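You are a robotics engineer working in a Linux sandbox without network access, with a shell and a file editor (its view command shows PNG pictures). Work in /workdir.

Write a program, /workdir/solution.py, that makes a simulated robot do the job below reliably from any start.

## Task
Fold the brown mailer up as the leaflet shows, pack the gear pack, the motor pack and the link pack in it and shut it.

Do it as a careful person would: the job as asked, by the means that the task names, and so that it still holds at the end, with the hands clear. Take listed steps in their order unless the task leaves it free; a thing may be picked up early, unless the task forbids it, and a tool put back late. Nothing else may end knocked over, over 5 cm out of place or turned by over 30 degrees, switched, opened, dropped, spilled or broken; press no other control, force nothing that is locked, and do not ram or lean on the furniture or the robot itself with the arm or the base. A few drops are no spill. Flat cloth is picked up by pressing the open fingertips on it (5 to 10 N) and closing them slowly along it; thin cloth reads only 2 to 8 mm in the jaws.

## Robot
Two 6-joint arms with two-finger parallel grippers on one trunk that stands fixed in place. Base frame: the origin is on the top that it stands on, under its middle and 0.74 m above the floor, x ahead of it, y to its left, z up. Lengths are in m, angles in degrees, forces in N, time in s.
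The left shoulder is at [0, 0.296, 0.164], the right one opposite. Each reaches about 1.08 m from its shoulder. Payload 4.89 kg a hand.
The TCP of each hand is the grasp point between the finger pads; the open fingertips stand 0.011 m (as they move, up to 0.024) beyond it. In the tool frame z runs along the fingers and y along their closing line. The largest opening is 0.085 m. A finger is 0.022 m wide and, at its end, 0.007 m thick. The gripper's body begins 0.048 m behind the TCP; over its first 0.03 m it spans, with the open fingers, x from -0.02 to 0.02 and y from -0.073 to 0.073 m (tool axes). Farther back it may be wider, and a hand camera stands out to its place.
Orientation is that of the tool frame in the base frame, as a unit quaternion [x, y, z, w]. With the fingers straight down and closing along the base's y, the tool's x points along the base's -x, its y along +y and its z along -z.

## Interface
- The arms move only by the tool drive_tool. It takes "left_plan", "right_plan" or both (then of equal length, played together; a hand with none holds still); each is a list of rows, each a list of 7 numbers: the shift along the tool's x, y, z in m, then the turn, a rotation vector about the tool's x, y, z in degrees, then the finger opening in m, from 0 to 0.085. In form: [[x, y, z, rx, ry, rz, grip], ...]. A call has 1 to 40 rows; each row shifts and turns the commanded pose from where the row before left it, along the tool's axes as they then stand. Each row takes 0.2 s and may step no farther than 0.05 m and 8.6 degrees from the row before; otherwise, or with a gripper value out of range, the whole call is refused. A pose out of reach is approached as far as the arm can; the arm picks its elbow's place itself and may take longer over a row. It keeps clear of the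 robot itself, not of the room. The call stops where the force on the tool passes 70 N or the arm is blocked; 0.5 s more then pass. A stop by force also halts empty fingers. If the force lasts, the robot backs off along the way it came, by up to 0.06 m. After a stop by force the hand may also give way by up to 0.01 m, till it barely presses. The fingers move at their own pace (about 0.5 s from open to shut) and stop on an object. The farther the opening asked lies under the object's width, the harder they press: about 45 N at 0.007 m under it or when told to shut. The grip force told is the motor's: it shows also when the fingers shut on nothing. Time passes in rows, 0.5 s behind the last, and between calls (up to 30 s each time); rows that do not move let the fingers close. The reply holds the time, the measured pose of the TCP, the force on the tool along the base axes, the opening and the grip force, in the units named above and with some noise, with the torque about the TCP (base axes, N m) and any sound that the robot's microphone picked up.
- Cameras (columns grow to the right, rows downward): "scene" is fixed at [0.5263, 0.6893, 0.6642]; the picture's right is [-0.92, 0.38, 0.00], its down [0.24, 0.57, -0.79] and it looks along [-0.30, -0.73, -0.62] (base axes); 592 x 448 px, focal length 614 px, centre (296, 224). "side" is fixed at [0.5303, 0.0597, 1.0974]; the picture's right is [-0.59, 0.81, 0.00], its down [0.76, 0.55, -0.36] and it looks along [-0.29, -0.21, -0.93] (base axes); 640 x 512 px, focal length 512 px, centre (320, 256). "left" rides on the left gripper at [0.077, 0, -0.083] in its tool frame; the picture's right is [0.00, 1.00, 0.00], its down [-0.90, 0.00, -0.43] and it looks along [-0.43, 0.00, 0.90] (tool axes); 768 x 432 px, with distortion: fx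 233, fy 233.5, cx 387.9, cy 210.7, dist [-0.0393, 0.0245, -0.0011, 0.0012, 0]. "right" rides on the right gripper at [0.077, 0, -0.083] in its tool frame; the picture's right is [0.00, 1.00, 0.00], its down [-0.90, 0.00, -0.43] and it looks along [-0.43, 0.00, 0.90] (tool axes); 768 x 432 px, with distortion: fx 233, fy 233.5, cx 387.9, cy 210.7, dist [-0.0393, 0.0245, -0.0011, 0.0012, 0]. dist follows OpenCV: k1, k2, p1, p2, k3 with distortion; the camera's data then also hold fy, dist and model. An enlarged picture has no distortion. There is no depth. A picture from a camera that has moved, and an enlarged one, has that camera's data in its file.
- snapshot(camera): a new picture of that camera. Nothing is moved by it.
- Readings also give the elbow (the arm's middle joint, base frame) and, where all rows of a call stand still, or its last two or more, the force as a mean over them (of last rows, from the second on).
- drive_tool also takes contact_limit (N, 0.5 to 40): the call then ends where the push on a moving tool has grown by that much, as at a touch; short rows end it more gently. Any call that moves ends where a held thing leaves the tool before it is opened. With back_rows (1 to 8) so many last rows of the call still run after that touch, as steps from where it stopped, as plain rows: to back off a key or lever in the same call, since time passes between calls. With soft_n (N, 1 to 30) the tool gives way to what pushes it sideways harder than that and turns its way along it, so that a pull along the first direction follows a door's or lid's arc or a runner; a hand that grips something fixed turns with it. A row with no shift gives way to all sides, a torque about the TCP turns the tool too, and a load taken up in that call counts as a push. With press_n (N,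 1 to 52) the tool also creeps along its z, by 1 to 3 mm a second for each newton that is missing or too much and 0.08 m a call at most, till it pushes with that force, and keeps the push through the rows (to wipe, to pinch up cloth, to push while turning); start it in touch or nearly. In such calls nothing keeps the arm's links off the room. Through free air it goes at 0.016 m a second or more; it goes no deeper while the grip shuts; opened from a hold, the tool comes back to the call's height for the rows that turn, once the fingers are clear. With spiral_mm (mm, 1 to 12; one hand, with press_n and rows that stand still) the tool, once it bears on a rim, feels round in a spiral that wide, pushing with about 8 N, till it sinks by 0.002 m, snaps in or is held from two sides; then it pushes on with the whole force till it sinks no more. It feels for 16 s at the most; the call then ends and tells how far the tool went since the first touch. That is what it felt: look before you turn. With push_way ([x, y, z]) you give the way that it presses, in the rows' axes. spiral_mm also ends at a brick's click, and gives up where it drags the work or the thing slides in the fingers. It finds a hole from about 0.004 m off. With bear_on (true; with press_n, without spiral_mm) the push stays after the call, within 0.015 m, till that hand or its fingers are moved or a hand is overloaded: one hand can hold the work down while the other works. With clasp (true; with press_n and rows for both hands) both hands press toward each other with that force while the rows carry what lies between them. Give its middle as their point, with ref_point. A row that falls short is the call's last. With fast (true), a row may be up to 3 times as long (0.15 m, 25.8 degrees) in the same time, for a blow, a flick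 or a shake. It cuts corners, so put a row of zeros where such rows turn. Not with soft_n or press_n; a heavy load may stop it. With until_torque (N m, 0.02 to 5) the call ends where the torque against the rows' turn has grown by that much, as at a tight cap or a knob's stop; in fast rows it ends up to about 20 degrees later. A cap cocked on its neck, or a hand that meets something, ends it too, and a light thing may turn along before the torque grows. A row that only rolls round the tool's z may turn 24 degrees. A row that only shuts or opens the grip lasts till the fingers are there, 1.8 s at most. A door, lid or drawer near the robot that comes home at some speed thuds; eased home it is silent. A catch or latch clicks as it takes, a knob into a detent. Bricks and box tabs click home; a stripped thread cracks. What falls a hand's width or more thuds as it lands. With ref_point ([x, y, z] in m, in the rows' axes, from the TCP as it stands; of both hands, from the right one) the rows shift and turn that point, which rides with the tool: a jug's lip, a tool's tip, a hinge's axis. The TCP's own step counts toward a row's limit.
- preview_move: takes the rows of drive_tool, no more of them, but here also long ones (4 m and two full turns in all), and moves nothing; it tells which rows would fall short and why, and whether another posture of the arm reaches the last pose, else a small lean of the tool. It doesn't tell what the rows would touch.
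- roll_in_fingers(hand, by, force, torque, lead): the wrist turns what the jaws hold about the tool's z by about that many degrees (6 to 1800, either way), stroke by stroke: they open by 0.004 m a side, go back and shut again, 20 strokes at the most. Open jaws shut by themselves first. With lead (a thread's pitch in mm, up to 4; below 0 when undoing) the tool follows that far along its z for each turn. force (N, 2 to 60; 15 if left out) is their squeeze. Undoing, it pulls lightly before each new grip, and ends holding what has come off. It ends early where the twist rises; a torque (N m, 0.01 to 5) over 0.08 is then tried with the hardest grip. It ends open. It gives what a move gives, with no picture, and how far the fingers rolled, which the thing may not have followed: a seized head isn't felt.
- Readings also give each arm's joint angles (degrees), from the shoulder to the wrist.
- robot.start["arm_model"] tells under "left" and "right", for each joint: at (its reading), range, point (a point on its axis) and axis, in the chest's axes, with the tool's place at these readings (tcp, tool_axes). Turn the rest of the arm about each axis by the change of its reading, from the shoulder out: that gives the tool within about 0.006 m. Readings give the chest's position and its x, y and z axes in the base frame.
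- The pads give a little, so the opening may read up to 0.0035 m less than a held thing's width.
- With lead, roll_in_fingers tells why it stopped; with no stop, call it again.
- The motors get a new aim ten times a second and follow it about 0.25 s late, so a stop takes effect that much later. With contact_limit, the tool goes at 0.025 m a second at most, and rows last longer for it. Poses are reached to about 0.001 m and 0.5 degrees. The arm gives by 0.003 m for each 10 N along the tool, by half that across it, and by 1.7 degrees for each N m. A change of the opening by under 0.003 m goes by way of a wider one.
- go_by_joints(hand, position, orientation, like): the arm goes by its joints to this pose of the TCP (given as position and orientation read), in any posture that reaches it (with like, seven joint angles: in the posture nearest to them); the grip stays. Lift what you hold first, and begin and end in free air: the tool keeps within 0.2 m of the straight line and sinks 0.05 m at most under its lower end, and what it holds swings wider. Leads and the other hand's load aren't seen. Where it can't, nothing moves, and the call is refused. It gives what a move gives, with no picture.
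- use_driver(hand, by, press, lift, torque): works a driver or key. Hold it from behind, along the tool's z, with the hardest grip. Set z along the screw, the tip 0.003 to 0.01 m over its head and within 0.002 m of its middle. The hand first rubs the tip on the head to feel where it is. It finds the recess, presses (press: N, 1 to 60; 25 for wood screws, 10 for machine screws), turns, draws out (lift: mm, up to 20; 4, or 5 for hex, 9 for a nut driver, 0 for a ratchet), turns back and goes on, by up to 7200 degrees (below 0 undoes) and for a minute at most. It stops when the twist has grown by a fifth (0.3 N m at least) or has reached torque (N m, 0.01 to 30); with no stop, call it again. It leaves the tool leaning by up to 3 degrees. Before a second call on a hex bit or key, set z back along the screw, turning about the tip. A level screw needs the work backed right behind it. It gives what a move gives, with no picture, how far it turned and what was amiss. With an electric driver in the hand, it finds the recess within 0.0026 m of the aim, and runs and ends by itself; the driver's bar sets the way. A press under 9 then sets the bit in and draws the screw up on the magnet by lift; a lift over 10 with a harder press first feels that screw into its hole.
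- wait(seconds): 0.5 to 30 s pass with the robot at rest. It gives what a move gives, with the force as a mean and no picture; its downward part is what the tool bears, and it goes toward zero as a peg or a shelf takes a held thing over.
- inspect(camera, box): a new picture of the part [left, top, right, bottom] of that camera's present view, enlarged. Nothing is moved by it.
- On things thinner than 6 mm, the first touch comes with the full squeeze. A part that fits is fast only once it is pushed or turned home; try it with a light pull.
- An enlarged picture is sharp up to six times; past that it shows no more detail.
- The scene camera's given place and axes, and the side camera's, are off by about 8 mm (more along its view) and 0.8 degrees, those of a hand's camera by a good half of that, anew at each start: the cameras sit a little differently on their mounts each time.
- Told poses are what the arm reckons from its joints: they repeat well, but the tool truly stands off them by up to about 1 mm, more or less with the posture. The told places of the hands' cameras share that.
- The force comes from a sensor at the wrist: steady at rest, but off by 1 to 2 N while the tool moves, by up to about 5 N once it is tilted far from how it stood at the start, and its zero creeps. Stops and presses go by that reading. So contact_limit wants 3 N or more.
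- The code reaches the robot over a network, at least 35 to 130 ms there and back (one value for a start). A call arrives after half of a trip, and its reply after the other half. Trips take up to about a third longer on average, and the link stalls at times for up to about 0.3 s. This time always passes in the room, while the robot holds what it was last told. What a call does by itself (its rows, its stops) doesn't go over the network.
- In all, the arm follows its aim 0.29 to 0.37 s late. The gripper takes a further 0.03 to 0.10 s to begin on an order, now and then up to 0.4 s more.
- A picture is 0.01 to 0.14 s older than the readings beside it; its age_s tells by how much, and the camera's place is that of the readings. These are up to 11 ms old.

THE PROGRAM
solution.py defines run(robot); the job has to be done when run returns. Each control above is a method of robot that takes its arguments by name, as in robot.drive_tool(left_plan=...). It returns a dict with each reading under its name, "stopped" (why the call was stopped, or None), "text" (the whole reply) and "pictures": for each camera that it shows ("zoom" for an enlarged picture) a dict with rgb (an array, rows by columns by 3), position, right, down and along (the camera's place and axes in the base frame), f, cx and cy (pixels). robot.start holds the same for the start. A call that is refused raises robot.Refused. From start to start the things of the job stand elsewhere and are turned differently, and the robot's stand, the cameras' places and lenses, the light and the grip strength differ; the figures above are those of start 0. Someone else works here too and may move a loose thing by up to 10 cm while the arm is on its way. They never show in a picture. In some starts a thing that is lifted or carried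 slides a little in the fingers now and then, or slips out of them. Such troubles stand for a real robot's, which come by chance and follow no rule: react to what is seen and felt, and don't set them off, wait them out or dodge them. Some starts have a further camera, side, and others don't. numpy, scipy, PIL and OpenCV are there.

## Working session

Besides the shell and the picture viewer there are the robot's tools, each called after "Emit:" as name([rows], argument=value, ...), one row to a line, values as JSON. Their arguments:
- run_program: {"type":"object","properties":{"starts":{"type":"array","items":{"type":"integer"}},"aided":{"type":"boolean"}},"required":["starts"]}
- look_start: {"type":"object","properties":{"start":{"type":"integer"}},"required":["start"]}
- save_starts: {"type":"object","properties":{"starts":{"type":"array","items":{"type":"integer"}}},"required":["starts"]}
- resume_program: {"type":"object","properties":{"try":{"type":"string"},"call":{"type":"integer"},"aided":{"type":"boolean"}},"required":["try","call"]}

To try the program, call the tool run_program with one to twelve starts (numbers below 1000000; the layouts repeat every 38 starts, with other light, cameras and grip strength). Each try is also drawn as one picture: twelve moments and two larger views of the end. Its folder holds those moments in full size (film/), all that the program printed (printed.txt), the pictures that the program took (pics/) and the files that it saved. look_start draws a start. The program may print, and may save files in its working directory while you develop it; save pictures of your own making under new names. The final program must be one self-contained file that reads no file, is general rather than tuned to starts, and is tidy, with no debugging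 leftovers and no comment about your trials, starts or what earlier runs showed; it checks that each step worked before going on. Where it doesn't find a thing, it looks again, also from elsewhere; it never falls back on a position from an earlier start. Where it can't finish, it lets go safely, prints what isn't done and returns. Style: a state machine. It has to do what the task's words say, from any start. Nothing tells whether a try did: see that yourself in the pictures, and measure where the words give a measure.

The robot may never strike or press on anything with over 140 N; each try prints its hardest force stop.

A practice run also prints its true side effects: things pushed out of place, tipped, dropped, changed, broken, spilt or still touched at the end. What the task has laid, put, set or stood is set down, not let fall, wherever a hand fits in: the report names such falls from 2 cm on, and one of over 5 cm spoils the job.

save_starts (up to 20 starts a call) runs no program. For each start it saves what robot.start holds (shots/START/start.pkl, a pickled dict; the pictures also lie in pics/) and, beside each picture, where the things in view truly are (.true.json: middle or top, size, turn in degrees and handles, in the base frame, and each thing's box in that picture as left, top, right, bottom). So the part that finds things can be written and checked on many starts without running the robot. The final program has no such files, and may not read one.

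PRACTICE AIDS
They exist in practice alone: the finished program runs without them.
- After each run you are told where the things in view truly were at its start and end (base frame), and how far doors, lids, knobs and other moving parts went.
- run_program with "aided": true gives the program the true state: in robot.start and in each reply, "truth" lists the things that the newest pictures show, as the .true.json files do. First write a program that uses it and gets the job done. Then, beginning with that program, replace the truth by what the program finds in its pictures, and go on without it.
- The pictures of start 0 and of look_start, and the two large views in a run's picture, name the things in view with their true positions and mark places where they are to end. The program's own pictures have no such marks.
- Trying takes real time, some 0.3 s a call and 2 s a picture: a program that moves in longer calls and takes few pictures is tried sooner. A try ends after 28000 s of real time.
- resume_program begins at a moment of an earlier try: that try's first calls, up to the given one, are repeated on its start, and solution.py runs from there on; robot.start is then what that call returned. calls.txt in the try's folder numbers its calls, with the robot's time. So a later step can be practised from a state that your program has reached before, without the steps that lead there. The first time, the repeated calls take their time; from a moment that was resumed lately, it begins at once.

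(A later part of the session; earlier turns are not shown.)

Emit:
run_program(starts=[71,85,93,101,40,42,44,45,46,48,49,50], aided=true)

```text
start 71: the program ran to its end; ended at 383 s after 200 calls; force stops 0; side effects: none; picture: runs/030_start71/film.png
truly, at the start (base frame, m): brown mailer middle [0.188, -0.002, 0.002], turned 123.0 degrees; gear pack middle [0.217, -0.434, 0.008], turned 168.0 degrees; brown mailer inside top [0.185, -0.004, 0.003], turned 123.0 degrees; motor pack middle [0.252, 0.32, 0.009], turned -167.0 degrees; link pack middle [0.028, 0.286, 0.008], turned 157.0 degrees; brown mailer left front ear middle [0.347, -0.061, 0.002], turned to -0.0 degrees (shut 90.0, open 0.0); brown mailer left inner wall middle [0.31, -0.191, 0.002], turned to 0.0 degrees (shut 90.0, open 0.0); brown mailer left wall top middle [0.288, -0.158, 0.002], turned to 0.0 degrees (shut 90.0, open 0.0); brown mailer left outer wall middle [0.267, -0.124, 0.002], turned to 0.0 degrees (shut 90.0, open 0.0); brown mailer front wall middle [0.275, 0.053, 0.002], turned to 0.0 degrees (shut 90.0, open 0.0)
truly, at the end (base frame, m): brown mailer middle [0.684, 0.084, -0.633], turned 30.0 degrees; gear pack middle [0.217, -0.434, 0.008], turned 168.0 degrees; brown mailer inside top [0.686, 0.08, -0.633], turned 30.0 degrees; motor pack middle [0.325, 0.425, 0.009], turned -90.0 degrees; link pack middle [0.028, 0.286, 0.008], turned 157.0 degrees
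truly, parts that move: brown mailer left front ear turns from 90 (shut) to 0 (open) degrees: -0 at the start, -77.1 to 150.9 on the way, 87.7 at the end; brown mailer left inner wall turns from 90 (shut) to 0 (open) degrees: 0 at the start, -0.2 to 42.4 on the way, 20.7 at the end; brown mailer left wall top turns from 90 (shut) to 0 (open) degrees: 0 at the start, 0 to 19.6 on the way, 6.9 at the end; brown mailer left outer wall turns from 90 (shut) to 0 (open) degrees: 0 at the start, -0.1 to 90.4 on the way, 41.5 at the end; brown mailer front wall turns from 90 (shut) to 0 (open) degrees: 0 at the start, 0 to 161.1 on the way, 91 at the end; brown mailer right front ear turns from 90 (shut) to 0 (open) degrees: -0 at the start, -77.1 to 149.5 on the way, 89.6 at the end; brown mailer left back ear turns from 90 (shut) to 0 (open) degrees: 0 at the start, -78.2 to 148.9 on the way, 85.7 at the end; brown mailer right outer wall turns from 90 (shut) to 0 (open) degrees: -0 at the start, -0.1 to 90.4 on the way, 89.8 at the end

start 85: the program ran to its end; ended at 624 s after 316 calls; force stops 0; side effects: none; picture: runs/030_start85/film.png
truly, at the start (base frame, m): brown mailer middle [0.301, -0.032, 0.002], turned 122.0 degrees; gear pack middle [0.301, -0.471, 0.008], turned 171.0 degrees; brown mailer inside top [0.298, -0.034, 0.003], turned 122.0 degrees; motor pack middle [0.195, 0.327, 0.009], turned 160.0 degrees; link pack middle [0.382, 0.259, 0.008], turned -19.0 degrees; brown mailer left inner wall middle [0.421, -0.221, 0.002], turned to 0.0 degrees (shut 90.0, open 0.0); brown mailer left front ear middle [0.459, -0.092, 0.002], turned to -0.0 degrees (shut 90.0, open 0.0); brown mailer left wall top middle [0.4, -0.188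, 0.002], turned to 0.0 degrees (shut 90.0, open 0.0); brown mailer front wall middle [0.388, 0.023, 0.002], turned to 0.0 degrees (shut 90.0, open 0.0); brown mailer left outer wall middle [0.378, -0.154, 0.002], turned to 0.0 degrees (shut 90.0, open 0.0); brown mailer right front ear middle [0.315, 0.137, 0.002], turned to -0.0 degrees (shut 90.0, open 0.0); brown mailer left back ear middle [0.287, -0.2, 0.002], turned to 0.0 degrees (shut 90.0, open 0.0); brown mailer right outer wall middle [0.224, 0.091, 0.002], turned to -0.0 degrees (shut 90.0, open 0.0)
truly, at the end (base frame, m): brown mailer middle [0.33, -0.002, 0.002], turned -90.0 degrees; gear pack middle [0.333, -0.055, 0.011], turned 180.0 degrees; brown mailer inside top [0.334, -0.002, 0.003], turned -90.0 degrees; motor pack middle [0.333, 0.002, 0.012], turned -1.0 degrees; link pack middle [0.335, 0.055, 0.011], turned 0.0 degrees; brown mailer right wall top middle [0.331, -0.108, 0.075], turned to 89.1 degrees (shut 90.0, open 0.0); brown mailer left wall top middle [0.33, 0.103, 0.074], turned to 92.2 degrees (shut 90.0, open 0.0); brown mailer right lid wing middle [0.332, -0.098, 0.046], turned to 92.3 degrees (shut 90.0, open 0.0); brown mailer left lid wing middle [0.331, 0.094, 0.046], turned to 91.7 degrees (shut 90.0, open 0.0); brown mailer right outer wall middle [0.331, -0.111, 0.038], turned to 89.6 degrees (shut 90.0, open 0.0); brown mailer right front ear middle [0.295, -0.108, 0.037], turned to 89.6 degrees (shut 90.0, open 0.0); brown mailer left outer wall middle [0.33, 0.106, 0.038], turned to 89.6 degrees (shut 90.0, open 0.0); brown mailer left front ear middle [0.294, 0.103, 0.037], turned to 89.6 degrees (shut 90.0, open 0.0); brown mailer right inner wall middle [0.331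, -0.104, 0.039], turned to 90.4 degrees (shut 90.0, open 0.0); brown mailer left inner wall middle [0.33, 0.099, 0.038], turned to 87.2 degrees (shut 90.0, open 0.0); brown mailer right back ear middle [0.368, -0.107, 0.037], turned to 89.6 degrees (shut 90.0, open 0.0)
truly, parts that move: brown mailer left inner wall turns from 90 (shut) to 0 (open) degrees: 0 at the start, -0.4 to 109.1 on the way, 87.2 at the end; brown mailer left front ear turns from 90 (shut) to 0 (open) degrees: -0 at the start, -76.9 to 149.2 on the way, 89.6 at the end; brown mailer left wall top turns from 90 (shut) to 0 (open) degrees: 0 at the start, 0 to 93.1 on the way, 92.2 at the end; brown mailer front wall turns from 90 (shut) to 0 (open) degrees: 0 at the start, 0 to 161 on the way, 90.3 at the end; brown mailer left outer wall turns from 90 (shut) to 0 (open) degrees: 0 at the start, -0.1 to 90.5 on the way, 89.6 at the end; brown mailer right front ear turns from 90 (shut) to 0 (open) degrees: -0 at the start, -76.9 to 148.8 on the way, 89.6 at the end; brown mailer left back ear turns from 90 (shut) to 0 (open) degrees: 0 at the start, -78.1 to 149.3 on the way, 89.6 at the end; brown mailer right outer wall turns from 90 (shut) to 0 (open) degrees: -0 at the start, -0.1 to 90.5 on the way, 89.6 at the end

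start 93: the program ran to its end; ended at 682 s after 332 calls; force stops 0; side effects: none; picture: runs/030_start93/film.png
truly, at the start (base frame, m): brown mailer middle [0.267, -0.07, 0.002], turned 104.0 degrees; gear pack middle [0.196, -0.377, 0.008], turned 84.0 degrees; brown mailer inside top [0.263, -0.071, 0.003], turned 104.0 degrees; motor pack middle [0.082, 0.261, 0.009], turned -170.0 degrees; link pack middle [0.299, 0.257, 0.008], turned -12.0 degrees; brown mailer left front ear middle [0.398, -0.177, 0.002], turned to -0.0 degrees (shut 90.0, open 0.0); brown mailer left wall top middle [0.311, -0.249, 0.002], turned to 0.0 degrees (shut 90.0, open 0.0); brown mailer front wall middle [0.367, -0.045, 0.002], turned to 0.0 degrees (shut 90.0, open 0.0); brown mailer left inner wall middle [0.321, -0.287, 0.002], turned to 0.0 degrees (shut 90.0, open 0.0); brown mailer left outer wall middle [0.302, -0.211, 0.002], turned to 0.0 degrees (shut 90.0, open 0.0); brown mailer left back ear middle [0.201, -0.225, 0.002], turned to 0.0 degrees (shut 90.0, open 0.0); brown mailer right front ear middle [0.334, 0.086, 0.002], turned to -0.0 degrees (shut 90.0, open 0.0); brown mailer back wall middle [0.167, -0.094, 0.002], turned to -0.0 degrees (shut 90.0, open 0.0)
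truly, at the end (base frame, m): brown mailer middle [0.316, -0.002, 0.002], turned -88.0 degrees; gear pack middle [0.323, -0.056, 0.011], turned -178.0 degrees; brown mailer inside top [0.32, -0.002, 0.003], turned -88.0 degrees; motor pack middle [0.319, 0.001, 0.012], turned -178.0 degrees; link pack middle [0.318, 0.054, 0.011], turned 1.0 degrees; brown mailer right wall top middle [0.32, -0.107, 0.074], turned to 93.4 degrees (shut 90.0, open 0.0); brown mailer left wall top middle [0.312, 0.103, 0.074], turned to 93.5 degrees (shut 90.0, open 0.0); brown mailer right lid wing middle [0.319, -0.098, 0.046], turned to 92.6 degrees (shut 90.0, open 0.0); brown mailer left lid wing middle [0.313, 0.093, 0.046], turned to 93.3 degrees (shut 90.0, open 0.0); brown mailer right front ear middle [0.283, -0.109, 0.037], turned to 89.6 degrees (shut 90.0, open 0.0); brown mailer right outer wall middle [0.32, -0.111, 0.038], turned to 89.6 degrees (shut 90.0, open 0.0); brown mailer left outer wall middle [0.312, 0.106, 0.038], turned to 89.6 degrees (shut 90.0, open 0.0); brown mailer left front ear middle [0.275, 0.101, 0.037], turned to 89.6 degrees (shut 90.0, open 0.0); brown mailer right inner wall middle [0.32, -0.104, 0.038], turned to 86.0 degrees (shut 90.0, open 0.0); brown mailer left inner wall middle [0.312, 0.099, 0.038], turned to 85.9 degrees (shut 90.0, open 0.0); brown mailer left back ear middle [0.348, 0.104, 0.036], turned to 89.6 degrees (shut 90.0, open 0.0)
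truly, parts that move: brown mailer left front ear turns from 90 (shut) to 0 (open) degrees: -0 at the start, -76.4 to 150.7 on the way, 89.6 at the end; brown mailer left wall top turns from 90 (shut) to 0 (open) degrees: 0 at the start, 0 to 98.9 on the way, 93.5 at the end; brown mailer front wall turns from 90 (shut) to 0 (open) degrees: 0 at the start, 0 to 160.8 on the way, 89 at the end; brown mailer left inner wall turns from 90 (shut) to 0 (open) degrees: 0 at the start, -0.3 to 110.3 on the way, 85.9 at the end; brown mailer left outer wall turns from 90 (shut) to 0 (open) degrees: 0 at the start, -0.1 to 90.3 on the way, 89.6 at the end; brown mailer left back ear turns from 90 (shut) to 0 (open) degrees: 0 at the start, -77.7 to 146.8 on the way, 89.6 at the end; brown mailer right front ear turns from 90 (shut) to 0 (open) degrees: -0 at the start, -76.4 to 151 on the way, 89.6 at the end; brown mailer back wall turns from 90 (shut) to 0 (open) degrees: -0 at the start, -0.6 to 161.3 on the way, 91 at the end

start 101: the program ran to its end; ended at 623 s after 305 calls; force stops 0; side effects: none; picture: runs/030_start101/film.png
truly, at the start (base frame, m): brown mailer middle [0.343, -0.021, 0.002], turned 108.0 degrees; gear pack middle [0.205, -0.382, 0.008], turned -91.0 degrees; brown mailer inside top [0.339, -0.023, 0.003], turned 108.0 degrees; motor pack middle [0.341, 0.294, 0.009], turned 34.0 degrees; link pack middle [0.084, 0.172, 0.008], turned 151.0 degrees; brown mailer left inner wall middle [0.411, -0.235, 0.002], turned to 0.0 degrees (shut 90.0, open 0.0); brown mailer left wall top middle [0.399, -0.197, 0.002], turned to 0.0 degrees (shut 90.0, open 0.0); brown mailer left front ear middle [0.481, -0.119,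 0.002], turned to -0.0 degrees (shut 90.0, open 0.0); brown mailer left outer wall middle [0.387, -0.159, 0.002], turned to 0.0 degrees (shut 90.0, open 0.0); brown mailer left back ear middle [0.287, -0.181, 0.002], turned to 0.0 degrees (shut 90.0, open 0.0); brown mailer front wall middle [0.441, 0.01, 0.002], turned to 0.0 degrees (shut 90.0, open 0.0); brown mailer right front ear middle [0.399, 0.138, 0.002], turned to -0.0 degrees (shut 90.0, open 0.0); brown mailer left lid wing middle [0.186, -0.203, 0.002], turned to 0.0 degrees (shut 90.0, open 0.0); brown mailer back wall middle [0.245, -0.053, 0.002], turned to -0.0 degrees (shut 90.0, open 0.0)
truly, at the end (base frame, m): brown mailer middle [0.332, 0.0, 0.002], turned -89.0 degrees; gear pack middle [0.339, -0.054, 0.011], turned -179.0 degrees; brown mailer inside top [0.336, 0.0, 0.003], turned -89.0 degrees; motor pack middle [0.337, 0.004, 0.012], turned -179.0 degrees; link pack middle [0.335, 0.055, 0.011], turned -179.0 degrees; brown mailer left wall top middle [0.33, 0.105, 0.074], turned to 92.8 degrees (shut 90.0, open 0.0); brown mailer right wall top middle [0.335, -0.106, 0.075], turned to 89.4 degrees (shut 90.0, open 0.0); brown mailer left lid wing middle [0.332, 0.096, 0.046], turned to 91.5 degrees (shut 90.0, open 0.0); brown mailer right lid wing middle [0.336, -0.096, 0.046], turned to 91.8 degrees (shut 90.0, open 0.0); brown mailer left outer wall middle [0.33, 0.108, 0.038], turned to 89.6 degrees (shut 90.0, open 0.0); brown mailer left front ear middle [0.294, 0.104, 0.036], turned to 89.6 degrees (shut 90.0, open 0.0); brown mailer right front ear middle [0.299, -0.106, 0.036], turned to 89.6 degrees (shut 90.0, open 0.0); brown mailer right outer wall middle [0.335, -0.109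, 0.038], turned to 89.6 degrees (shut 90.0, open 0.0); brown mailer left inner wall middle [0.33, 0.101, 0.038], turned to 86.6 degrees (shut 90.0, open 0.0); brown mailer right inner wall middle [0.335, -0.102, 0.039], turned to 90.0 degrees (shut 90.0, open 0.0); brown mailer left back ear middle [0.367, 0.105, 0.037], turned to 89.6 degrees (shut 90.0, open 0.0)
truly, parts that move: brown mailer left inner wall turns from 90 (shut) to 0 (open) degrees: 0 at the start, -0.1 to 109.7 on the way, 86.6 at the end; brown mailer left wall top turns from 90 (shut) to 0 (open) degrees: 0 at the start, 0 to 93.2 on the way, 92.8 at the end; brown mailer left front ear turns from 90 (shut) to 0 (open) degrees: -0 at the start, -75 to 149.7 on the way, 89.6 at the end; brown mailer left outer wall turns from 90 (shut) to 0 (open) degrees: 0 at the start, -0.1 to 90.4 on the way, 89.6 at the end; brown mailer left back ear turns from 90 (shut) to 0 (open) degrees: 0 at the start, -77.7 to 148.5 on the way, 89.6 at the end; brown mailer front wall turns from 90 (shut) to 0 (open) degrees: 0 at the start, 0 to 160.4 on the way, 90.7 at the end; brown mailer right front ear turns from 90 (shut) to 0 (open) degrees: -0 at the start, -75 to 149.4 on the way, 89.6 at the end; brown mailer left lid wing turns from 90 (shut) to 0 (open) degrees: 0 at the start, 0 to 158.4 on the way, 91.5 at the end

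start 40: the program ran to its end; ended at 666 s after 330 calls; force stops 0; side effects: none; picture: runs/030_start40/film.png
truly, at the start (base frame, m): brown mailer middle [0.269, -0.121, 0.002], turned 61.0 degrees; gear pack middle [0.325, -0.42, 0.008], turned 124.0 degrees; brown mailer inside top [0.265, -0.119, 0.003], turned 61.0 degrees; motor pack middle [0.302, 0.248, 0.009], turned -108.0 degrees; link pack middle [0.061, 0.281, 0.008], turned 122.0 degrees; brown mailer right inner wall middle [0.376, 0.076, 0.002], turned to 0.0 degrees (shut 90.0, open 0.0); brown mailer right wall top middle [0.357, 0.042, 0.002], turned to 0.0 degrees (shut 90.0, open 0.0); brown mailer front wall middle [0.359, -0.17, 0.002], turned to 0.0 degrees (shut 90.0, open 0.0); brown mailer right front ear middle [0.423, -0.051, 0.002], turned to -0.0 degrees (shut 90.0, open 0.0); brown mailer right outer wall middle [0.338, 0.007, 0.002], turned to -0.0 degrees (shut 90.0, open 0.0); brown mailer left front ear middle [0.294, -0.288, 0.002], turned to -0.0 degrees (shut 90.0, open 0.0); brown mailer right back ear middle [0.244, 0.047, 0.002], turned to 0.0 degrees (shut 90.0, open 0.0)
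truly, at the end (base frame, m): brown mailer middle [0.328, -0.001, 0.002], turned -89.0 degrees; gear pack middle [0.331, -0.054, 0.011], turned 180.0 degrees; brown mailer inside top [0.332, -0.001, 0.003], turned -89.0 degrees; motor pack middle [0.329, 0.003, 0.012], turned 0.0 degrees; link pack middle [0.33, 0.054, 0.011], turned -180.0 degrees; brown mailer right wall top middle [0.329, -0.106, 0.075], turned to 89.7 degrees (shut 90.0, open 0.0); brown mailer left wall top middle [0.327, 0.104, 0.074], turned to 92.6 degrees (shut 90.0, open 0.0); brown mailer right lid wing middle [0.331, -0.097, 0.047], turned to 91.4 degrees (shut 90.0, open 0.0); brown mailer left lid wing middle [0.329, 0.095, 0.047], turned to 92.6 degrees (shut 90.0, open 0.0); brown mailer right outer wall middle [0.329, -0.11, 0.038], turned to 89.6 degrees (shut 90.0, open 0.0); brown mailer right front ear middle [0.294, -0.107, 0.036], turned to 89.6 degrees (shut 90.0, open 0.0); brown mailer left outer wall middle [0.327, 0.107, 0.038], turned to 89.6 degrees (shut 90.0, open 0.0); brown mailer left front ear middle [0.291, 0.104, 0.036], turned to 89.6 degrees (shut 90.0, open 0.0); brown mailer right inner wall middle [0.329, -0.103, 0.039], turned to 89.7 degrees (shut 90.0, open 0.0); brown mailer left inner wall middle [0.327, 0.1, 0.038], turned to 86.9 degrees (shut 90.0, open 0.0); brown mailer left back ear middle [0.364, 0.104, 0.037], turned to 89.6 degrees (shut 90.0, open 0.0)
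truly, parts that move: brown mailer right inner wall turns from 90 (shut) to 0 (open) degrees: 0 at the start, -0.1 to 120.6 on the way, 89.7 at the end; brown mailer right wall top turns from 90 (shut) to 0 (open) degrees: 0 at the start, 0 to 90.8 on the way, 89.7 at the end; brown mailer front wall turns from 90 (shut) to 0 (open) degrees: 0 at the start, 0 to 161.1 on the way, 90.9 at the end; brown mailer right front ear turns from 90 (shut) to 0 (open) degrees: -0 at the start, -77.1 to 149.9 on the way, 89.6 at the end; brown mailer right outer wall turns from 90 (shut) to 0 (open) degrees: -0 at the start, -0.1 to 90.4 on the way, 89.6 at the end; brown mailer left front ear turns from 90 (shut) to 0 (open) degrees: -0 at the start, -77.1 to 150.5 on the way, 89.6 at the end; brown mailer right back ear turns from 90 (shut) to 0 (open) degrees: 0 at the start, -77.8 to 148 on the way, 89.6 at the end; brown mailer left outer wall turns from 90 (shut) to 0 (open) degrees: 0 at the start, -0.1 to 90.4 on the way, 89.6 at the end

start 42: the program ran to its end; ended at 649 s after 311 calls; force stops 0; side effects: none; picture: runs/030_start42/film.png
truly, at the start (base frame, m): brown mailer middle [0.347, -0.073, 0.002], turned 79.0 degrees; gear pack middle [0.334, -0.423, 0.008], turned 169.0 degrees; brown mailer inside top [0.343, -0.073, 0.003], turned 79.0 degrees; motor pack middle [0.355, 0.314, 0.009], turned -117.0 degrees; link pack middle [0.084, 0.157, 0.008], turned -122.0 degrees; brown mailer right front ear middle [0.473, 0.04, 0.002], turned to -0.0 degrees (shut 90.0, open 0.0); brown mailer right inner wall middle [0.39, 0.147, 0.002], turned to 0.0 degrees (shut 90.0, open 0.0); brown mailer right wall top middle [0.382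, 0.108, 0.002], turned to 0.0 degrees (shut 90.0, open 0.0); brown mailer right outer wall middle [0.375, 0.069, 0.002], turned to -0.0 degrees (shut 90.0, open 0.0); brown mailer front wall middle [0.448, -0.093, 0.002], turned to 0.0 degrees (shut 90.0, open 0.0); brown mailer left front ear middle [0.422, -0.225, 0.002], turned to -0.0 degrees (shut 90.0, open 0.0); brown mailer right back ear middle [0.273, 0.078, 0.002], turned to 0.0 degrees (shut 90.0, open 0.0)
truly, at the end (base frame, m): brown mailer middle [0.325, -0.004, 0.002], turned -89.0 degrees; gear pack middle [0.328, -0.058, 0.011], turned -179.0 degrees; brown mailer inside top [0.329, -0.004, 0.003], turned -89.0 degrees; motor pack middle [0.326, -0.001, 0.012], turned 0.0 degrees; link pack middle [0.327, 0.054, 0.011], turned 1.0 degrees; brown mailer right wall top middle [0.328, -0.11, 0.075], turned to 90.3 degrees (shut 90.0, open 0.0); brown mailer left wall top middle [0.322, 0.101, 0.074], turned to 93.5 degrees (shut 90.0, open 0.0); brown mailer right lid wing middle [0.329, -0.101, 0.046], turned to 91.8 degrees (shut 90.0, open 0.0); brown mailer left lid wing middle [0.324, 0.092, 0.046], turned to 92.0 degrees (shut 90.0, open 0.0); brown mailer right front ear middle [0.291, -0.11, 0.037], turned to 89.6 degrees (shut 90.0, open 0.0); brown mailer right outer wall middle [0.328, -0.113, 0.038], turned to 89.6 degrees (shut 90.0, open 0.0); brown mailer left outer wall middle [0.322, 0.104, 0.038], turned to 89.6 degrees (shut 90.0, open 0.0); brown mailer right inner wall middle [0.327, -0.106, 0.039], turned to 89.2 degrees (shut 90.0, open 0.0); brown mailer left front ear middle [0.286, 0.1, 0.037], turned to 89.6 degrees (shut 90.0, open 0.0); brown mailer left inner wall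 middle [0.322, 0.097, 0.038], turned to 85.9 degrees (shut 90.0, open 0.0); brown mailer left back ear middle [0.359, 0.102, 0.037], turned to 89.6 degrees (shut 90.0, open 0.0)
truly, parts that move: brown mailer right front ear turns from 90 (shut) to 0 (open) degrees: -0 at the start, -76.2 to 151.2 on the way, 89.6 at the end; brown mailer right inner wall turns from 90 (shut) to 0 (open) degrees: 0 at the start, -0.3 to 120.2 on the way, 89.2 at the end; brown mailer right wall top turns from 90 (shut) to 0 (open) degrees: 0 at the start, 0 to 91.5 on the way, 90.3 at the end; brown mailer right outer wall turns from 90 (shut) to 0 (open) degrees: -0 at the start, -0.1 to 90.4 on the way, 89.6 at the end; brown mailer front wall turns from 90 (shut) to 0 (open) degrees: 0 at the start, 0 to 160.8 on the way, 90.4 at the end; brown mailer left front ear turns from 90 (shut) to 0 (open) degrees: -0 at the start, -76.2 to 150.6 on the way, 89.6 at the end; brown mailer right back ear turns from 90 (shut) to 0 (open) degrees: 0 at the start, -78.2 to 147.6 on the way, 89.6 at the end; brown mailer left outer wall turns from 90 (shut) to 0 (open) degrees: 0 at the start, -0.1 to 90.4 on the way, 89.6 at the end

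start 44: the program ran to its end; ended at 610 s after 304 calls; force stops 0; side effects: none; picture: runs/030_start44/film.png
truly, at the start (base frame, m): brown mailer middle [0.34, -0.075, 0.002], turned 85.0 degrees; gear pack middle [0.234, -0.441, 0.008], turned -88.0 degrees; brown mailer inside top [0.336, -0.074, 0.003], turned 85.0 degrees; motor pack middle [0.138, 0.247, 0.009], turned -72.0 degrees; link pack middle [0.317, 0.303, 0.008], turned 161.0 degrees; brown mailer right front ear middle [0.454, 0.051, 0.002], turned to -0.0 degrees (shut 90.0, open 0.0); brown mailer right inner wall middle [0.361, 0.149, 0.002], turned to 0.0 degrees (shut 90.0, open 0.0); brown mailer right wall top middle [0.357, 0.109, 0.002], turned to 0.0 degrees (shut 90.0, open 0.0); brown mailer right outer wall middle [0.353, 0.07, 0.002], turned to -0.0 degrees (shut 90.0, open 0.0); brown mailer front wall middle [0.443, -0.084, 0.002], turned to 0.0 degrees (shut 90.0, open 0.0); brown mailer left front ear middle [0.43, -0.218, 0.002], turned to -0.0 degrees (shut 90.0, open 0.0); brown mailer right back ear middle [0.251, 0.069, 0.002], turned to 0.0 degrees (shut 90.0, open 0.0); brown mailer left inner wall middle [0.32, -0.298, 0.002], turned to 0.0 degrees (shut 90.0, open 0.0); brown mailer left wall top middle [0.324, -0.259, 0.002], turned to 0.0 degrees (shut 90.0, open 0.0); brown mailer left outer wall middle [0.328, -0.219, 0.002], turned to 0.0 degrees (shut 90.0, open 0.0)
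truly, at the end (base frame, m): brown mailer middle [0.323, -0.005, 0.002], turned -88.0 degrees; gear pack middle [0.328, -0.058, 0.011], turned 2.0 degrees; brown mailer inside top [0.327, -0.005, 0.003], turned -88.0 degrees; motor pack middle [0.326, -0.002, 0.012], turned 2.0 degrees; link pack middle [0.326, 0.051, 0.011], turned -178.0 degrees; brown mailer right wall top middle [0.327, -0.11, 0.075], turned to 89.6 degrees (shut 90.0, open 0.0); brown mailer left wall top middle [0.319, 0.1, 0.074], turned to 92.5 degrees (shut 90.0, open 0.0); brown mailer right lid wing middle [0.328, -0.101, 0.046], turned to 92.6 degrees (shut 90.0, open 0.0); brown mailer left lid wing middle [0.322, 0.09, 0.046], turned to 92.8 degrees (shut 90.0, open 0.0); brown mailer right front ear middle [0.291, -0.111, 0.036], turned to 89.6 degrees (shut 90.0, open 0.0); brown mailer right outer wall middle [0.327, -0.114, 0.038], turned to 89.6 degrees (shut 90.0, open 0.0); brown mailer left outer wall middle [0.319, 0.103, 0.038], turned to 89.6 degrees (shut 90.0, open 0.0); brown mailer right inner wall middle [0.326, -0.107, 0.039], turned to 89.8 degrees (shut 90.0, open 0.0); brown mailer left front ear middle [0.284, 0.099, 0.036], turned to 89.6 degrees (shut 90.0, open 0.0); brown mailer left inner wall middle [0.32, 0.096, 0.038], turned to 86.9 degrees (shut 90.0, open 0.0); brown mailer left back ear middle [0.356, 0.101, 0.037], turned to 89.6 degrees (shut 90.0, open 0.0)
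truly, parts that move: brown mailer right front ear turns from 90 (shut) to 0 (open) degrees: -0 at the start, -75.6 to 149.9 on the way, 89.6 at the end; brown mailer right inner wall turns from 90 (shut) to 0 (open) degrees: 0 at the start, 0 to 119.9 on the way, 89.8 at the end; brown mailer right wall top turns from 90 (shut) to 0 (open) degrees: 0 at the start, 0 to 90.8 on the way, 89.6 at the end; brown mailer right outer wall turns from 90 (shut) to 0 (open) degrees: -0 at the start, -0.1 to 90.4 on the way, 89.6 at the end; brown mailer front wall turns from 90 (shut) to 0 (open) degrees: 0 at the start, 0 to 160.6 on the way, 90.8 at the end; brown mailer left front ear turns from 90 (shut) to 0 (open) degrees: -0 at the start, -75.6 to 150.4 on the way, 89.6 at the end; brown mailer right back ear turns from 90 (shut) to 0 (open) degrees: 0 at the start, -77.9 to 146.7 on the way, 89.6 at the end; brown mailer left inner wall turns from 90 (shut) to 0 (open) degrees: 0 at the start, -0.3 to 109.4 on the way, 86.9 at the end

start 45: the program ran to its end; ended at 619 s after 315 calls; force stops 0; side effects: none; picture: runs/030_start45/film.png
truly, at the start (base frame, m): brown mailer middle [0.306, 0.119, 0.002], turned 74.0 degrees; gear pack middle [0.054, -0.158, 0.008], turned -97.0 degrees; brown mailer inside top [0.303, 0.12, 0.003], turned 74.0 degrees; motor pack middle [0.338, 0.456, 0.009], turned -112.0 degrees; link pack middle [0.239, 0.377, 0.008], turned 121.0 degrees; brown mailer front wall middle [0.405, 0.091, 0.002], turned to 0.0 degrees (shut 90.0, open 0.0); brown mailer left front ear middle [0.367, -0.039, 0.002], turned to -0.0 degrees (shut 90.0, open 0.0); brown mailer left outer wall middle [0.266, -0.02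, 0.002], turned to 0.0 degrees (shut 90.0, open 0.0); brown mailer left wall top middle [0.255, -0.059, 0.002], turned to 0.0 degrees (shut 90.0, open 0.0); brown mailer right front ear middle [0.441, 0.221, 0.002], turned to -0.0 degrees (shut 90.0, open 0.0); brown mailer left inner wall middle [0.245, -0.097, 0.002], turned to 0.0 degrees (shut 90.0, open 0.0); brown mailer back wall middle [0.207, 0.147, 0.002], turned to -0.0 degrees (shut 90.0, open 0.0); brown mailer right outer wall middle [0.346, 0.258, 0.002], turned to -0.0 degrees (shut 90.0, open 0.0); brown mailer left back ear middle [0.171, 0.017, 0.002], turned to 0.0 degrees (shut 90.0, open 0.0); brown mailer right wall top middle [0.357, 0.297, 0.002], turned to 0.0 degrees (shut 90.0, open 0.0); brown mailer right back ear middle [0.246, 0.277, 0.002], turned to 0.0 degrees (shut 90.0, open 0.0)
truly, at the end (base frame, m): brown mailer middle [0.327, -0.001, 0.002], turned -89.0 degrees; gear pack middle [0.333, -0.056, 0.011], turned -179.0 degrees; motor pack middle [0.332, 0.003, 0.012], turned -178.0 degrees; link pack middle [0.329, 0.056, 0.011], turned -179.0 degrees; brown mailer right wall top middle [0.33, -0.107, 0.075], turned to 89.5 degrees (shut 90.0, open 0.0); brown mailer left wall top middle [0.325, 0.104, 0.074], turned to 92.5 degrees (shut 90.0, open 0.0); brown mailer right lid wing middle [0.332, -0.097, 0.047], turned to 91.9 degrees (shut 90.0, open 0.0); brown mailer left lid wing middle [0.327, 0.095, 0.047], turned to 91.8 degrees (shut 90.0, open 0.0); brown mailer right front ear middle [0.294, -0.107, 0.036], turned to 89.6 degrees (shut 90.0, open 0.0); brown mailer right outer wall middle [0.33, -0.11, 0.038], turned to 89.6 degrees (shut 90.0, open 0.0); brown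 mailer left outer wall middle [0.325, 0.107, 0.038], turned to 89.6 degrees (shut 90.0, open 0.0); brown mailer left front ear middle [0.289, 0.103, 0.036], turned to 89.6 degrees (shut 90.0, open 0.0); brown mailer right inner wall middle [0.33, -0.103, 0.039], turned to 89.9 degrees (shut 90.0, open 0.0); brown mailer left inner wall middle [0.325, 0.1, 0.038], turned to 87.0 degrees (shut 90.0, open 0.0); brown mailer left back ear middle [0.362, 0.105, 0.037], turned to 89.6 degrees (shut 90.0, open 0.0); brown mailer right back ear middle [0.367, -0.106, 0.037], turned to 89.6 degrees (shut 90.0, open 0.0)
truly, parts that move: brown mailer front wall turns from 90 (shut) to 0 (open) degrees: 0 at the start, 0 to 160.8 on the way, 90.9 at the end; brown mailer left front ear turns from 90 (shut) to 0 (open) degrees: -0 at the start, -76.3 to 150.5 on the way, 89.6 at the end; brown mailer left outer wall turns from 90 (shut) to 0 (open) degrees: 0 at the start, -0.1 to 90.3 on the way, 89.6 at the end; brown mailer left wall top turns from 90 (shut) to 0 (open) degrees: 0 at the start, 0 to 93.4 on the way, 92.5 at the end; brown mailer right front ear turns from 90 (shut) to 0 (open) degrees: -0 at the start, -76.3 to 150.8 on the way, 89.6 at the end; brown mailer left inner wall turns from 90 (shut) to 0 (open) degrees: 0 at the start, -0.3 to 109.5 on the way, 87 at the end; brown mailer back wall turns from 90 (shut) to 0 (open) degrees: -0 at the start, -0 to 161.4 on the way, 89.1 at the end; brown mailer right outer wall turns from 90 (shut) to 0 (open) degrees: -0 at the start, -0.1 to 90.4 on the way, 89.6 at the end

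start 46: the program ran to its end; ended at 727 s after 395 calls; force stops 3, the hardest at 70 N; side effects: none; picture: runs/030_start46/film.png
truly, at the start (base frame, m): brown mailer middle [0.3, -0.008, 0.002], turned 98.0 degrees; gear pack middle [0.182, -0.288, 0.008], turned -31.0 degrees; brown mailer inside top [0.296, -0.008, 0.003], turned 98.0 degrees; motor pack middle [0.338, 0.365, 0.009], turned -65.0 degrees; link pack middle [0.193, 0.296, 0.008], turned 171.0 degrees; brown mailer right front ear middle [0.381, 0.141, 0.002], turned to -0.0 degrees (shut 90.0, open 0.0); brown mailer left front ear middle [0.42, -0.127, 0.002], turned to -0.0 degrees (shut 90.0, open 0.0); brown mailer front wall middle [0.402, 0.007, 0.002], turned to 0.0 degrees (shut 90.0, open 0.0); brown mailer right inner wall middle [0.268, 0.214, 0.002], turned to 0.0 degrees (shut 90.0, open 0.0); brown mailer right wall top middle [0.274, 0.175, 0.002], turned to 0.0 degrees (shut 90.0, open 0.0); brown mailer left outer wall middle [0.321, -0.151, 0.002], turned to 0.0 degrees (shut 90.0, open 0.0); brown mailer right outer wall middle [0.279, 0.136, 0.002], turned to -0.0 degrees (shut 90.0, open 0.0); brown mailer left wall top middle [0.327, -0.191, 0.002], turned to 0.0 degrees (shut 90.0, open 0.0); brown mailer left inner wall middle [0.333, -0.229, 0.002], turned to 0.0 degrees (shut 90.0, open 0.0)
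truly, at the end (base frame, m): brown mailer middle [0.328, -0.012, 0.002], turned -87.0 degrees; gear pack middle [0.333, -0.064, 0.011], turned 4.0 degrees; brown mailer inside top [0.332, -0.011, 0.003], turned -87.0 degrees; motor pack middle [0.329, -0.009, 0.012], turned 3.0 degrees; link pack middle [0.329, 0.043, 0.011], turned -177.0 degrees; brown mailer right wall top middle [0.333, -0.117, 0.075], turned to 90.6 degrees (shut 90.0, open 0.0); brown mailer left wall top middle [0.322, 0.093, 0.074], turned to 92.1 degrees (shut 90.0, open 0.0); brown mailer right lid wing middle [0.335, -0.107, 0.047], turned to 91.9 degrees (shut 90.0, open 0.0); brown mailer right front ear middle [0.297, -0.118, 0.036], turned to 89.6 degrees (shut 90.0, open 0.0); brown mailer left lid wing middle [0.325, 0.084, 0.047], turned to 93.1 degrees (shut 90.0, open 0.0); brown mailer right outer wall middle [0.333, -0.12, 0.038], turned to 89.6 degrees (shut 90.0, open 0.0); brown mailer right inner wall middle [0.333, -0.113, 0.038], turned to 88.8 degrees (shut 90.0, open 0.0); brown mailer left outer wall middle [0.322, 0.097, 0.038], turned to 89.6 degrees (shut 90.0, open 0.0); brown mailer left front ear middle [0.287, 0.092, 0.036], turned to 89.6 degrees (shut 90.0, open 0.0); brown mailer left inner wall middle [0.323, 0.09, 0.038], turned to 87.3 degrees (shut 90.0, open 0.0); brown mailer left back ear middle [0.359, 0.095, 0.037], turned to 89.6 degrees (shut 90.0, open 0.0)
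truly, parts that move: brown mailer right front ear turns from 90 (shut) to 0 (open) degrees: -0 at the start, -76.1 to 151 on the way, 89.6 at the end; brown mailer left front ear turns from 90 (shut) to 0 (open) degrees: -0 at the start, -76.1 to 151 on the way, 89.6 at the end; brown mailer front wall turns from 90 (shut) to 0 (open) degrees: 0 at the start, 0 to 160.8 on the way, 90.8 at the end; brown mailer right inner wall turns from 90 (shut) to 0 (open) degrees: 0 at the start, -0.3 to 121.3 on the way, 88.8 at the end; brown mailer right wall top turns from 90 (shut) to 0 (open) degrees: 0 at the start, 0 to 91.7 on the way, 90.6 at the end; brown mailer left outer wall turns from 90 (shut) to 0 (open) degrees: 0 at the start, -0.1 to 90.4 on the way, 89.6 at the end; brown mailer right outer wall turns from 90 (shut) to 0 (open) degrees: -0 at the start, -0.1 to 90.4 on the way, 89.6 at the end; brown mailer left wall top turns from 90 (shut) to 0 (open) degrees: 0 at the start, 0 to 93.1 on the way, 92.1 at the end

start 48: the program ran to its end; ended at 634 s after 310 calls; force stops 0; side effects: none; picture: runs/030_start48/film.png
truly, at the start (base frame, m): brown mailer middle [0.306, -0.012, 0.002], turned 106.0 degrees; gear pack middle [0.273, -0.391, 0.008], turned 79.0 degrees; brown mailer inside top [0.303, -0.013, 0.003], turned 106.0 degrees; motor pack middle [0.407, 0.303, 0.009], turned -172.0 degrees; link pack middle [0.095, 0.156, 0.008], turned -160.0 degrees; brown mailer left inner wall middle [0.368, -0.227, 0.002], turned to 0.0 degrees (shut 90.0, open 0.0); brown mailer left front ear middle [0.441, -0.114, 0.002], turned to -0.0 degrees (shut 90.0, open 0.0); brown mailer left wall top middle [0.357, -0.19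, 0.002], turned to 0.0 degrees (shut 90.0, open 0.0); brown mailer left outer wall middle [0.346, -0.151, 0.002], turned to 0.0 degrees (shut 90.0, open 0.0); brown mailer left back ear middle [0.245, -0.169, 0.002], turned to 0.0 degrees (shut 90.0, open 0.0); brown mailer front wall middle [0.405, 0.016, 0.002], turned to 0.0 degrees (shut 90.0, open 0.0)
truly, at the end (base frame, m): brown mailer middle [0.325, -0.002, 0.002], turned -89.0 degrees; gear pack middle [0.33, -0.056, 0.011], turned 2.0 degrees; brown mailer inside top [0.329, -0.002, 0.003], turned -89.0 degrees; motor pack middle [0.329, 0.002, 0.012], turned -179.0 degrees; link pack middle [0.33, 0.053, 0.011], turned 1.0 degrees; brown mailer right wall top middle [0.327, -0.107, 0.075], turned to 88.9 degrees (shut 90.0, open 0.0); brown mailer left wall top middle [0.322, 0.103, 0.074], turned to 93.1 degrees (shut 90.0, open 0.0); brown mailer right lid wing middle [0.328, -0.097, 0.047], turned to 92.5 degrees (shut 90.0, open 0.0); brown mailer left lid wing middle [0.324, 0.094, 0.047], turned to 91.9 degrees (shut 90.0, open 0.0); brown mailer right front ear middle [0.291, -0.108, 0.036], turned to 89.6 degrees (shut 90.0, open 0.0); brown mailer left outer wall middle [0.322, 0.107, 0.038], turned to 89.6 degrees (shut 90.0, open 0.0); brown mailer right outer wall middle [0.327, -0.11, 0.038], turned to 89.6 degrees (shut 90.0, open 0.0); brown mailer left front ear middle [0.286, 0.103, 0.036], turned to 89.6 degrees (shut 90.0, open 0.0); brown mailer right inner wall middle [0.327, -0.103, 0.039], turned to 90.5 degrees (shut 90.0, open 0.0); brown mailer left inner wall middle [0.322, 0.1, 0.038], turned to 86.3 degrees (shut 90.0, open 0.0); brown mailer left back ear middle [0.359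, 0.104, 0.037], turned to 89.6 degrees (shut 90.0, open 0.0)
truly, parts that move: brown mailer left inner wall turns from 90 (shut) to 0 (open) degrees: 0 at the start, -0.3 to 109.2 on the way, 86.3 at the end; brown mailer left front ear turns from 90 (shut) to 0 (open) degrees: -0 at the start, -76.7 to 151.1 on the way, 89.6 at the end; brown mailer left wall top turns from 90 (shut) to 0 (open) degrees: 0 at the start, 0 to 93.5 on the way, 93.1 at the end; brown mailer left outer wall turns from 90 (shut) to 0 (open) degrees: 0 at the start, -0.1 to 90.4 on the way, 89.6 at the end; brown mailer left back ear turns from 90 (shut) to 0 (open) degrees: 0 at the start, -77.9 to 147.7 on the way, 89.6 at the end; brown mailer front wall turns from 90 (shut) to 0 (open) degrees: 0 at the start, 0 to 160.9 on the way, 90.7 at the end; brown mailer right front ear turns from 90 (shut) to 0 (open) degrees: -0 at the start, -76.7 to 151.5 on the way, 89.6 at the end; brown mailer right wall top turns from 90 (shut) to 0 (open) degrees: 0 at the start, 0 to 90.1 on the way, 88.9 at the end

start 49: the program ran to its end; ended at 631 s after 314 calls; force stops 0; side effects: none; picture: runs/030_start49/film.png
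truly, at the start (base frame, m): brown mailer middle [0.274, -0.119, 0.002], turned 101.0 degrees; gear pack middle [0.326, -0.445, 0.008], turned -100.0 degrees; brown mailer inside top [0.27, -0.119, 0.003], turned 101.0 degrees; motor pack middle [0.366, 0.257, 0.009], turned 160.0 degrees; link pack middle [0.163, 0.245, 0.008], turned -108.0 degrees; brown mailer right front ear middle [0.347, 0.034, 0.002], turned to -0.0 degrees (shut 90.0, open 0.0); brown mailer front wall middle [0.375, -0.098, 0.002], turned to 0.0 degrees (shut 90.0, open 0.0); brown mailer left front ear middle [0.401, -0.231, 0.002], turned to -0.0 degrees (shut 90.0, open 0.0); brown mailer right wall top middle [0.237, 0.062, 0.002], turned to 0.0 degrees (shut 90.0, open 0.0); brown mailer right outer wall middle [0.245, 0.023, 0.002], turned to -0.0 degrees (shut 90.0, open 0.0); brown mailer right inner wall middle [0.229, 0.101, 0.002], turned to 0.0 degrees (shut 90.0, open 0.0); brown mailer left inner wall middle [0.319, -0.338, 0.002], turned to 0.0 degrees (shut 90.0, open 0.0)
truly, at the end (base frame, m): brown mailer middle [0.328, -0.005, 0.002], turned -90.0 degrees; gear pack middle [0.331, -0.058, 0.011], turned -1.0 degrees; brown mailer inside top [0.332, -0.005, 0.003], turned -90.0 degrees; motor pack middle [0.332, -0.001, 0.012], turned 180.0 degrees; link pack middle [0.331, 0.05, 0.011], turned 0.0 degrees; brown mailer right wall top middle [0.328, -0.11, 0.075], turned to 89.9 degrees (shut 90.0, open 0.0); brown mailer left wall top middle [0.329, 0.1, 0.074], turned to 93.5 degrees (shut 90.0, open 0.0); brown mailer right lid wing middle [0.329, -0.101, 0.046], turned to 90.8 degrees (shut 90.0, open 0.0); brown mailer right front ear middle [0.291, -0.11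, 0.037], turned to 89.6 degrees (shut 90.0, open 0.0); brown mailer right outer wall middle [0.328, -0.113, 0.038], turned to 89.6 degrees (shut 90.0, open 0.0); brown mailer left lid wing middle [0.329, 0.091, 0.046], turned to 93.3 degrees (shut 90.0, open 0.0); brown mailer right inner wall middle [0.328, -0.106, 0.039], turned to 89.6 degrees (shut 90.0, open 0.0); brown mailer left front ear middle [0.292, 0.1, 0.037], turned to 89.6 degrees (shut 90.0, open 0.0); brown mailer left outer wall middle [0.329, 0.104, 0.038], turned to 89.6 degrees (shut 90.0, open 0.0); brown mailer left inner wall middle [0.329, 0.097, 0.038], turned to 85.9 degrees (shut 90.0, open 0.0); brown mailer right back ear middle [0.364, -0.11, 0.036], turned to 89.6 degrees (shut 90.0, open 0.0)
truly, parts that move: brown mailer right front ear turns from 90 (shut) to 0 (open) degrees: -0 at the start, -75.7 to 148.8 on the way, 89.6 at the end; brown mailer front wall turns from 90 (shut) to 0 (open) degrees: 0 at the start, 0 to 160.6 on the way, 89.7 at the end; brown mailer left front ear turns from 90 (shut) to 0 (open) degrees: -0 at the start, -75.7 to 150.6 on the way, 89.6 at the end; brown mailer right wall top turns from 90 (shut) to 0 (open) degrees: 0 at the start, 0 to 91.1 on the way, 89.9 at the end; brown mailer right outer wall turns from 90 (shut) to 0 (open) degrees: -0 at the start, -0.1 to 90.4 on the way, 89.6 at the end; brown mailer right inner wall turns from 90 (shut) to 0 (open) degrees: 0 at the start, -0.3 to 120.1 on the way, 89.6 at the end; brown mailer left inner wall turns from 90 (shut) to 0 (open) degrees: 0 at the start, -0.5 to 109.5 on the way, 85.9 at the end; brown mailer left outer wall turns from 90 (shut) to 0 (open) degrees: 0 at the start,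 -0.1 to 90.4 on the way, 89.6 at the end

start 50: the program ran to its end; ended at 636 s after 330 calls; force stops 0; side effects: none; picture: runs/030_start50/film.png
truly, at the start (base frame, m): brown mailer middle [0.272, 0.007, 0.002], turned 92.0 degrees; gear pack middle [0.137, -0.243, 0.008], turned -147.0 degrees; brown mailer inside top [0.268, 0.007, 0.003], turned 92.0 degrees; motor pack middle [0.397, 0.288, 0.009], turned -121.0 degrees; link pack middle [0.144, 0.25, 0.008], turned 166.0 degrees; brown mailer left front ear middle [0.379, -0.124, 0.002], turned to -0.0 degrees (shut 90.0, open 0.0); brown mailer front wall middle [0.375, 0.011, 0.002], turned to 0.0 degrees (shut 90.0, open 0.0); brown mailer left wall top middle [0.279, -0.178, 0.002], turned to 0.0 degrees (shut 90.0, open 0.0); brown mailer left outer wall middle [0.278, -0.138, 0.002], turned to 0.0 degrees (shut 90.0, open 0.0); brown mailer left inner wall middle [0.28, -0.217, 0.002], turned to 0.0 degrees (shut 90.0, open 0.0)
truly, at the end (base frame, m): brown mailer middle [0.321, -0.001, 0.002], turned -87.0 degrees; gear pack middle [0.328, -0.064, 0.011], turned 3.0 degrees; brown mailer inside top [0.325, -0.001, 0.003], turned -87.0 degrees; motor pack middle [0.326, 0.003, 0.012], turned 3.0 degrees; link pack middle [0.324, 0.056, 0.011], turned -176.0 degrees; brown mailer left wall top middle [0.315, 0.104, 0.074], turned to 92.2 degrees (shut 90.0, open 0.0); brown mailer right wall top middle [0.327, -0.106, 0.075], turned to 88.9 degrees (shut 90.0, open 0.0); brown mailer left lid wing middle [0.317, 0.094, 0.046], turned to 92.7 degrees (shut 90.0, open 0.0); brown mailer right lid wing middle [0.328, -0.097, 0.046], turned to 92.0 degrees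 (shut 90.0, open 0.0); brown mailer right front ear middle [0.291, -0.108, 0.037], turned to 89.6 degrees (shut 90.0, open 0.0); brown mailer left outer wall middle [0.315, 0.107, 0.038], turned to 89.6 degrees (shut 90.0, open 0.0); brown mailer right outer wall middle [0.327, -0.11, 0.038], turned to 89.6 degrees (shut 90.0, open 0.0); brown mailer left front ear middle [0.279, 0.102, 0.037], turned to 89.6 degrees (shut 90.0, open 0.0); brown mailer left inner wall middle [0.316, 0.1, 0.038], turned to 87.2 degrees (shut 90.0, open 0.0); brown mailer right inner wall middle [0.327, -0.102, 0.039], turned to 90.5 degrees (shut 90.0, open 0.0); brown mailer left back ear middle [0.352, 0.106, 0.037], turned to 89.6 degrees (shut 90.0, open 0.0)
truly, parts that move: brown mailer left front ear turns from 90 (shut) to 0 (open) degrees: -0 at the start, -77.4 to 150.9 on the way, 89.6 at the end; brown mailer front wall turns from 90 (shut) to 0 (open) degrees: 0 at the start, 0 to 161.2 on the way, 90.3 at the end; brown mailer left wall top turns from 90 (shut) to 0 (open) degrees: 0 at the start, 0 to 93.3 on the way, 92.2 at the end; brown mailer left outer wall turns from 90 (shut) to 0 (open) degrees: 0 at the start, -0.1 to 90.4 on the way, 89.6 at the end; brown mailer left inner wall turns from 90 (shut) to 0 (open) degrees: 0 at the start, -0.3 to 109 on the way, 87.2 at the end; brown mailer right front ear turns from 90 (shut) to 0 (open) degrees: -0 at the start, -77.4 to 150.1 on the way, 89.6 at the end; brown mailer right inner wall turns from 90 (shut) to 0 (open) degrees: 0 at the start, -0.4 to 120.6 on the way, 90.5 at the end; brown mailer right wall top turns from 90 (shut) to 0 (open) degrees: 0 at the start, 0 to 90.1 on the way, 88.9 at the end
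```

```bash
cd /workdir; cat > dev/ov <<'EOF'
#!/bin/bash
# dev/ov RUN: troubles and END line of each start
cd /workdir; for r in runs/$1_*; do echo "## $r"; sed 's/ *$//' $r/printed.txt | awk '$1~/^[0-9]+$/{n=$1} /Trouble|Error|Not done|mailer is folded/{print n": "substr($0,1,150)}'; grep END $r/printed.txt | grep -oE ' (L|TF|FW|BW)=[-0-9]+' | tr -d '\n'; echo; done
EOF
chmod +x dev/ov; dev/ov 030; dev/scanrep
```

```text
## runs/030_start101
303: The mailer is folded, packed and shut.
 FW=91 BW=90 L=91 TF=89
## runs/030_start40
17: Trouble with raising the front wall: stopped in row 3 (left hand): the held thing left the tool; the commanded pose is now the measured one
328: The mailer is folded, packed and shut.
 FW=91 BW=89 L=91 TF=89
## runs/030_start42
309: The mailer is folded, packed and shut.
 FW=90 BW=90 L=91 TF=89
## runs/030_start44
302: The mailer is folded, packed and shut.
 FW=91 BW=90 L=91 TF=89
## runs/030_start45
236: Trouble with packing the motor pack: the fingers did not close on the motor pack
313: The mailer is folded, packed and shut.
 FW=91 BW=89 L=91 TF=88
## runs/030_start46
16: Trouble with raising the front wall: stopped in row 6 (left hand): the held thing left the tool; the commanded pose is now the measured one
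33: Trouble with raising the front wall: the fingers did not close on the motor pack
210: Trouble with rolling the left inner wall over: stopped in row 5 (right hand): the force on the tool passed its limit at 70 N (the readings are from af
224: Trouble with rolling the left inner wall over: stopped in row 7 (right hand): the force on the tool passed its limit at 70 N (the readings are from af
238: Trouble with rolling the left inner wall over: stopped in row 7 (right hand): the force on the tool passed its limit at 70 N (the readings are from af
393: The mailer is folded, packed and shut.
 FW=91 BW=89 L=91 TF=89
## runs/030_start48
308: The mailer is folded, packed and shut.
 FW=91 BW=90 L=91 TF=89
## runs/030_start49
312: The mailer is folded, packed and shut.
 FW=90 BW=91 L=90 TF=89
## runs/030_start50
226: Trouble with packing the gear pack: stopped in row 5 (right hand): the held thing left the tool; the commanded pose is now the measured one
328: The mailer is folded, packed and shut.
 FW=90 BW=90 L=91 TF=89
## runs/030_start71
173: Trouble with rolling the right inner wall over: the mailer does not look as it should
180: Trouble with rolling the right inner wall over: the mailer does not look as it should
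187: Trouble with rolling the right inner wall over: the mailer does not look as it should
194: Trouble with rolling the right inner wall over: the mailer does not look as it should
200: Not done: rolling the right inner wall over, rolling the left inner wall over, packing the gear pack, packing the link pack, packing the motor pack, r
 FW=91 BW=85 L=-45 TF=-1
## runs/030_start85
15: Trouble with raising the front wall: the fingers did not close on the link pack
314: The mailer is folded, packed and shut.
 FW=90 BW=90 L=91 TF=89
## runs/030_start93
330: The mailer is folded, packed and shut.
 FW=89 BW=91 L=90 TF=90
0 SHUT 287 {'tucking the lid in: the lid does not go down': 1} {'Lw3-Rfing': 18, 'Lw3-Rw2': 8} | 1 SHUT 286   | 2 SHUT 287   | 3 SHUT 287   | 4 SHUT 286   | 5 SHUT 299   | 6 SHUT 281   | 7 SHUT 273 {'tucking the lid in: the lid does not go down': 1}  | 8 SHUT 299 {'tucking the lid in: the lid does not go down': 1}  | 9 SHUT 273   | 10 SHUT 287 {'tucking the lid in: the lid does not go down': 1}  | 11 SHUT 286   | 12 SHUT 299 {'tucking the lid in: the lid does not go down': 1}  | 13 SHUT 274   | 14 SHUT 274   | 15 SHUT 273   | 16 BACK_WALL 110 {'raising the back wall: stopped in row 1: force': 2, 'raising the back wall: stopped in row 2: force': 2} {'right fing-pole': -7, 'right fing-clamp': -12, 'right w3-pole': 2} | 17 SHUT 302 {'tucking the lid in: the lid does not go down': 1}  | 18 SHUT 287   | 19 SHUT 273   | 20 SHUT 286   | 21 SHUT 274 {'tucking the lid in: the lid does not go down': 1}  | 22 SHUT 286   | 23 SHUT 286   | 24 SHUT 286   | 25 SHUT 282 {'tucking the lid in: the lid does not go down': 1}  | 26 SHUT 286   | 27 SHUT 273   | 28 SHUT 287 {'tucking the lid in: the lid does not go down': 1}  | 29 SHUT 299   | 30 SHUT 286   | 31 SHUT 286   | 32 SHUT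 299   | 33 SHUT 299  {'Lsh-Rcam': 23, 'left w2-upper': 22} | 34 SHUT 281 {'tucking the lid in: the lid does not go down': 1}  | 35 SHUT 286   | 36 SHUT 286   | 37 SHUT 300   | 
```

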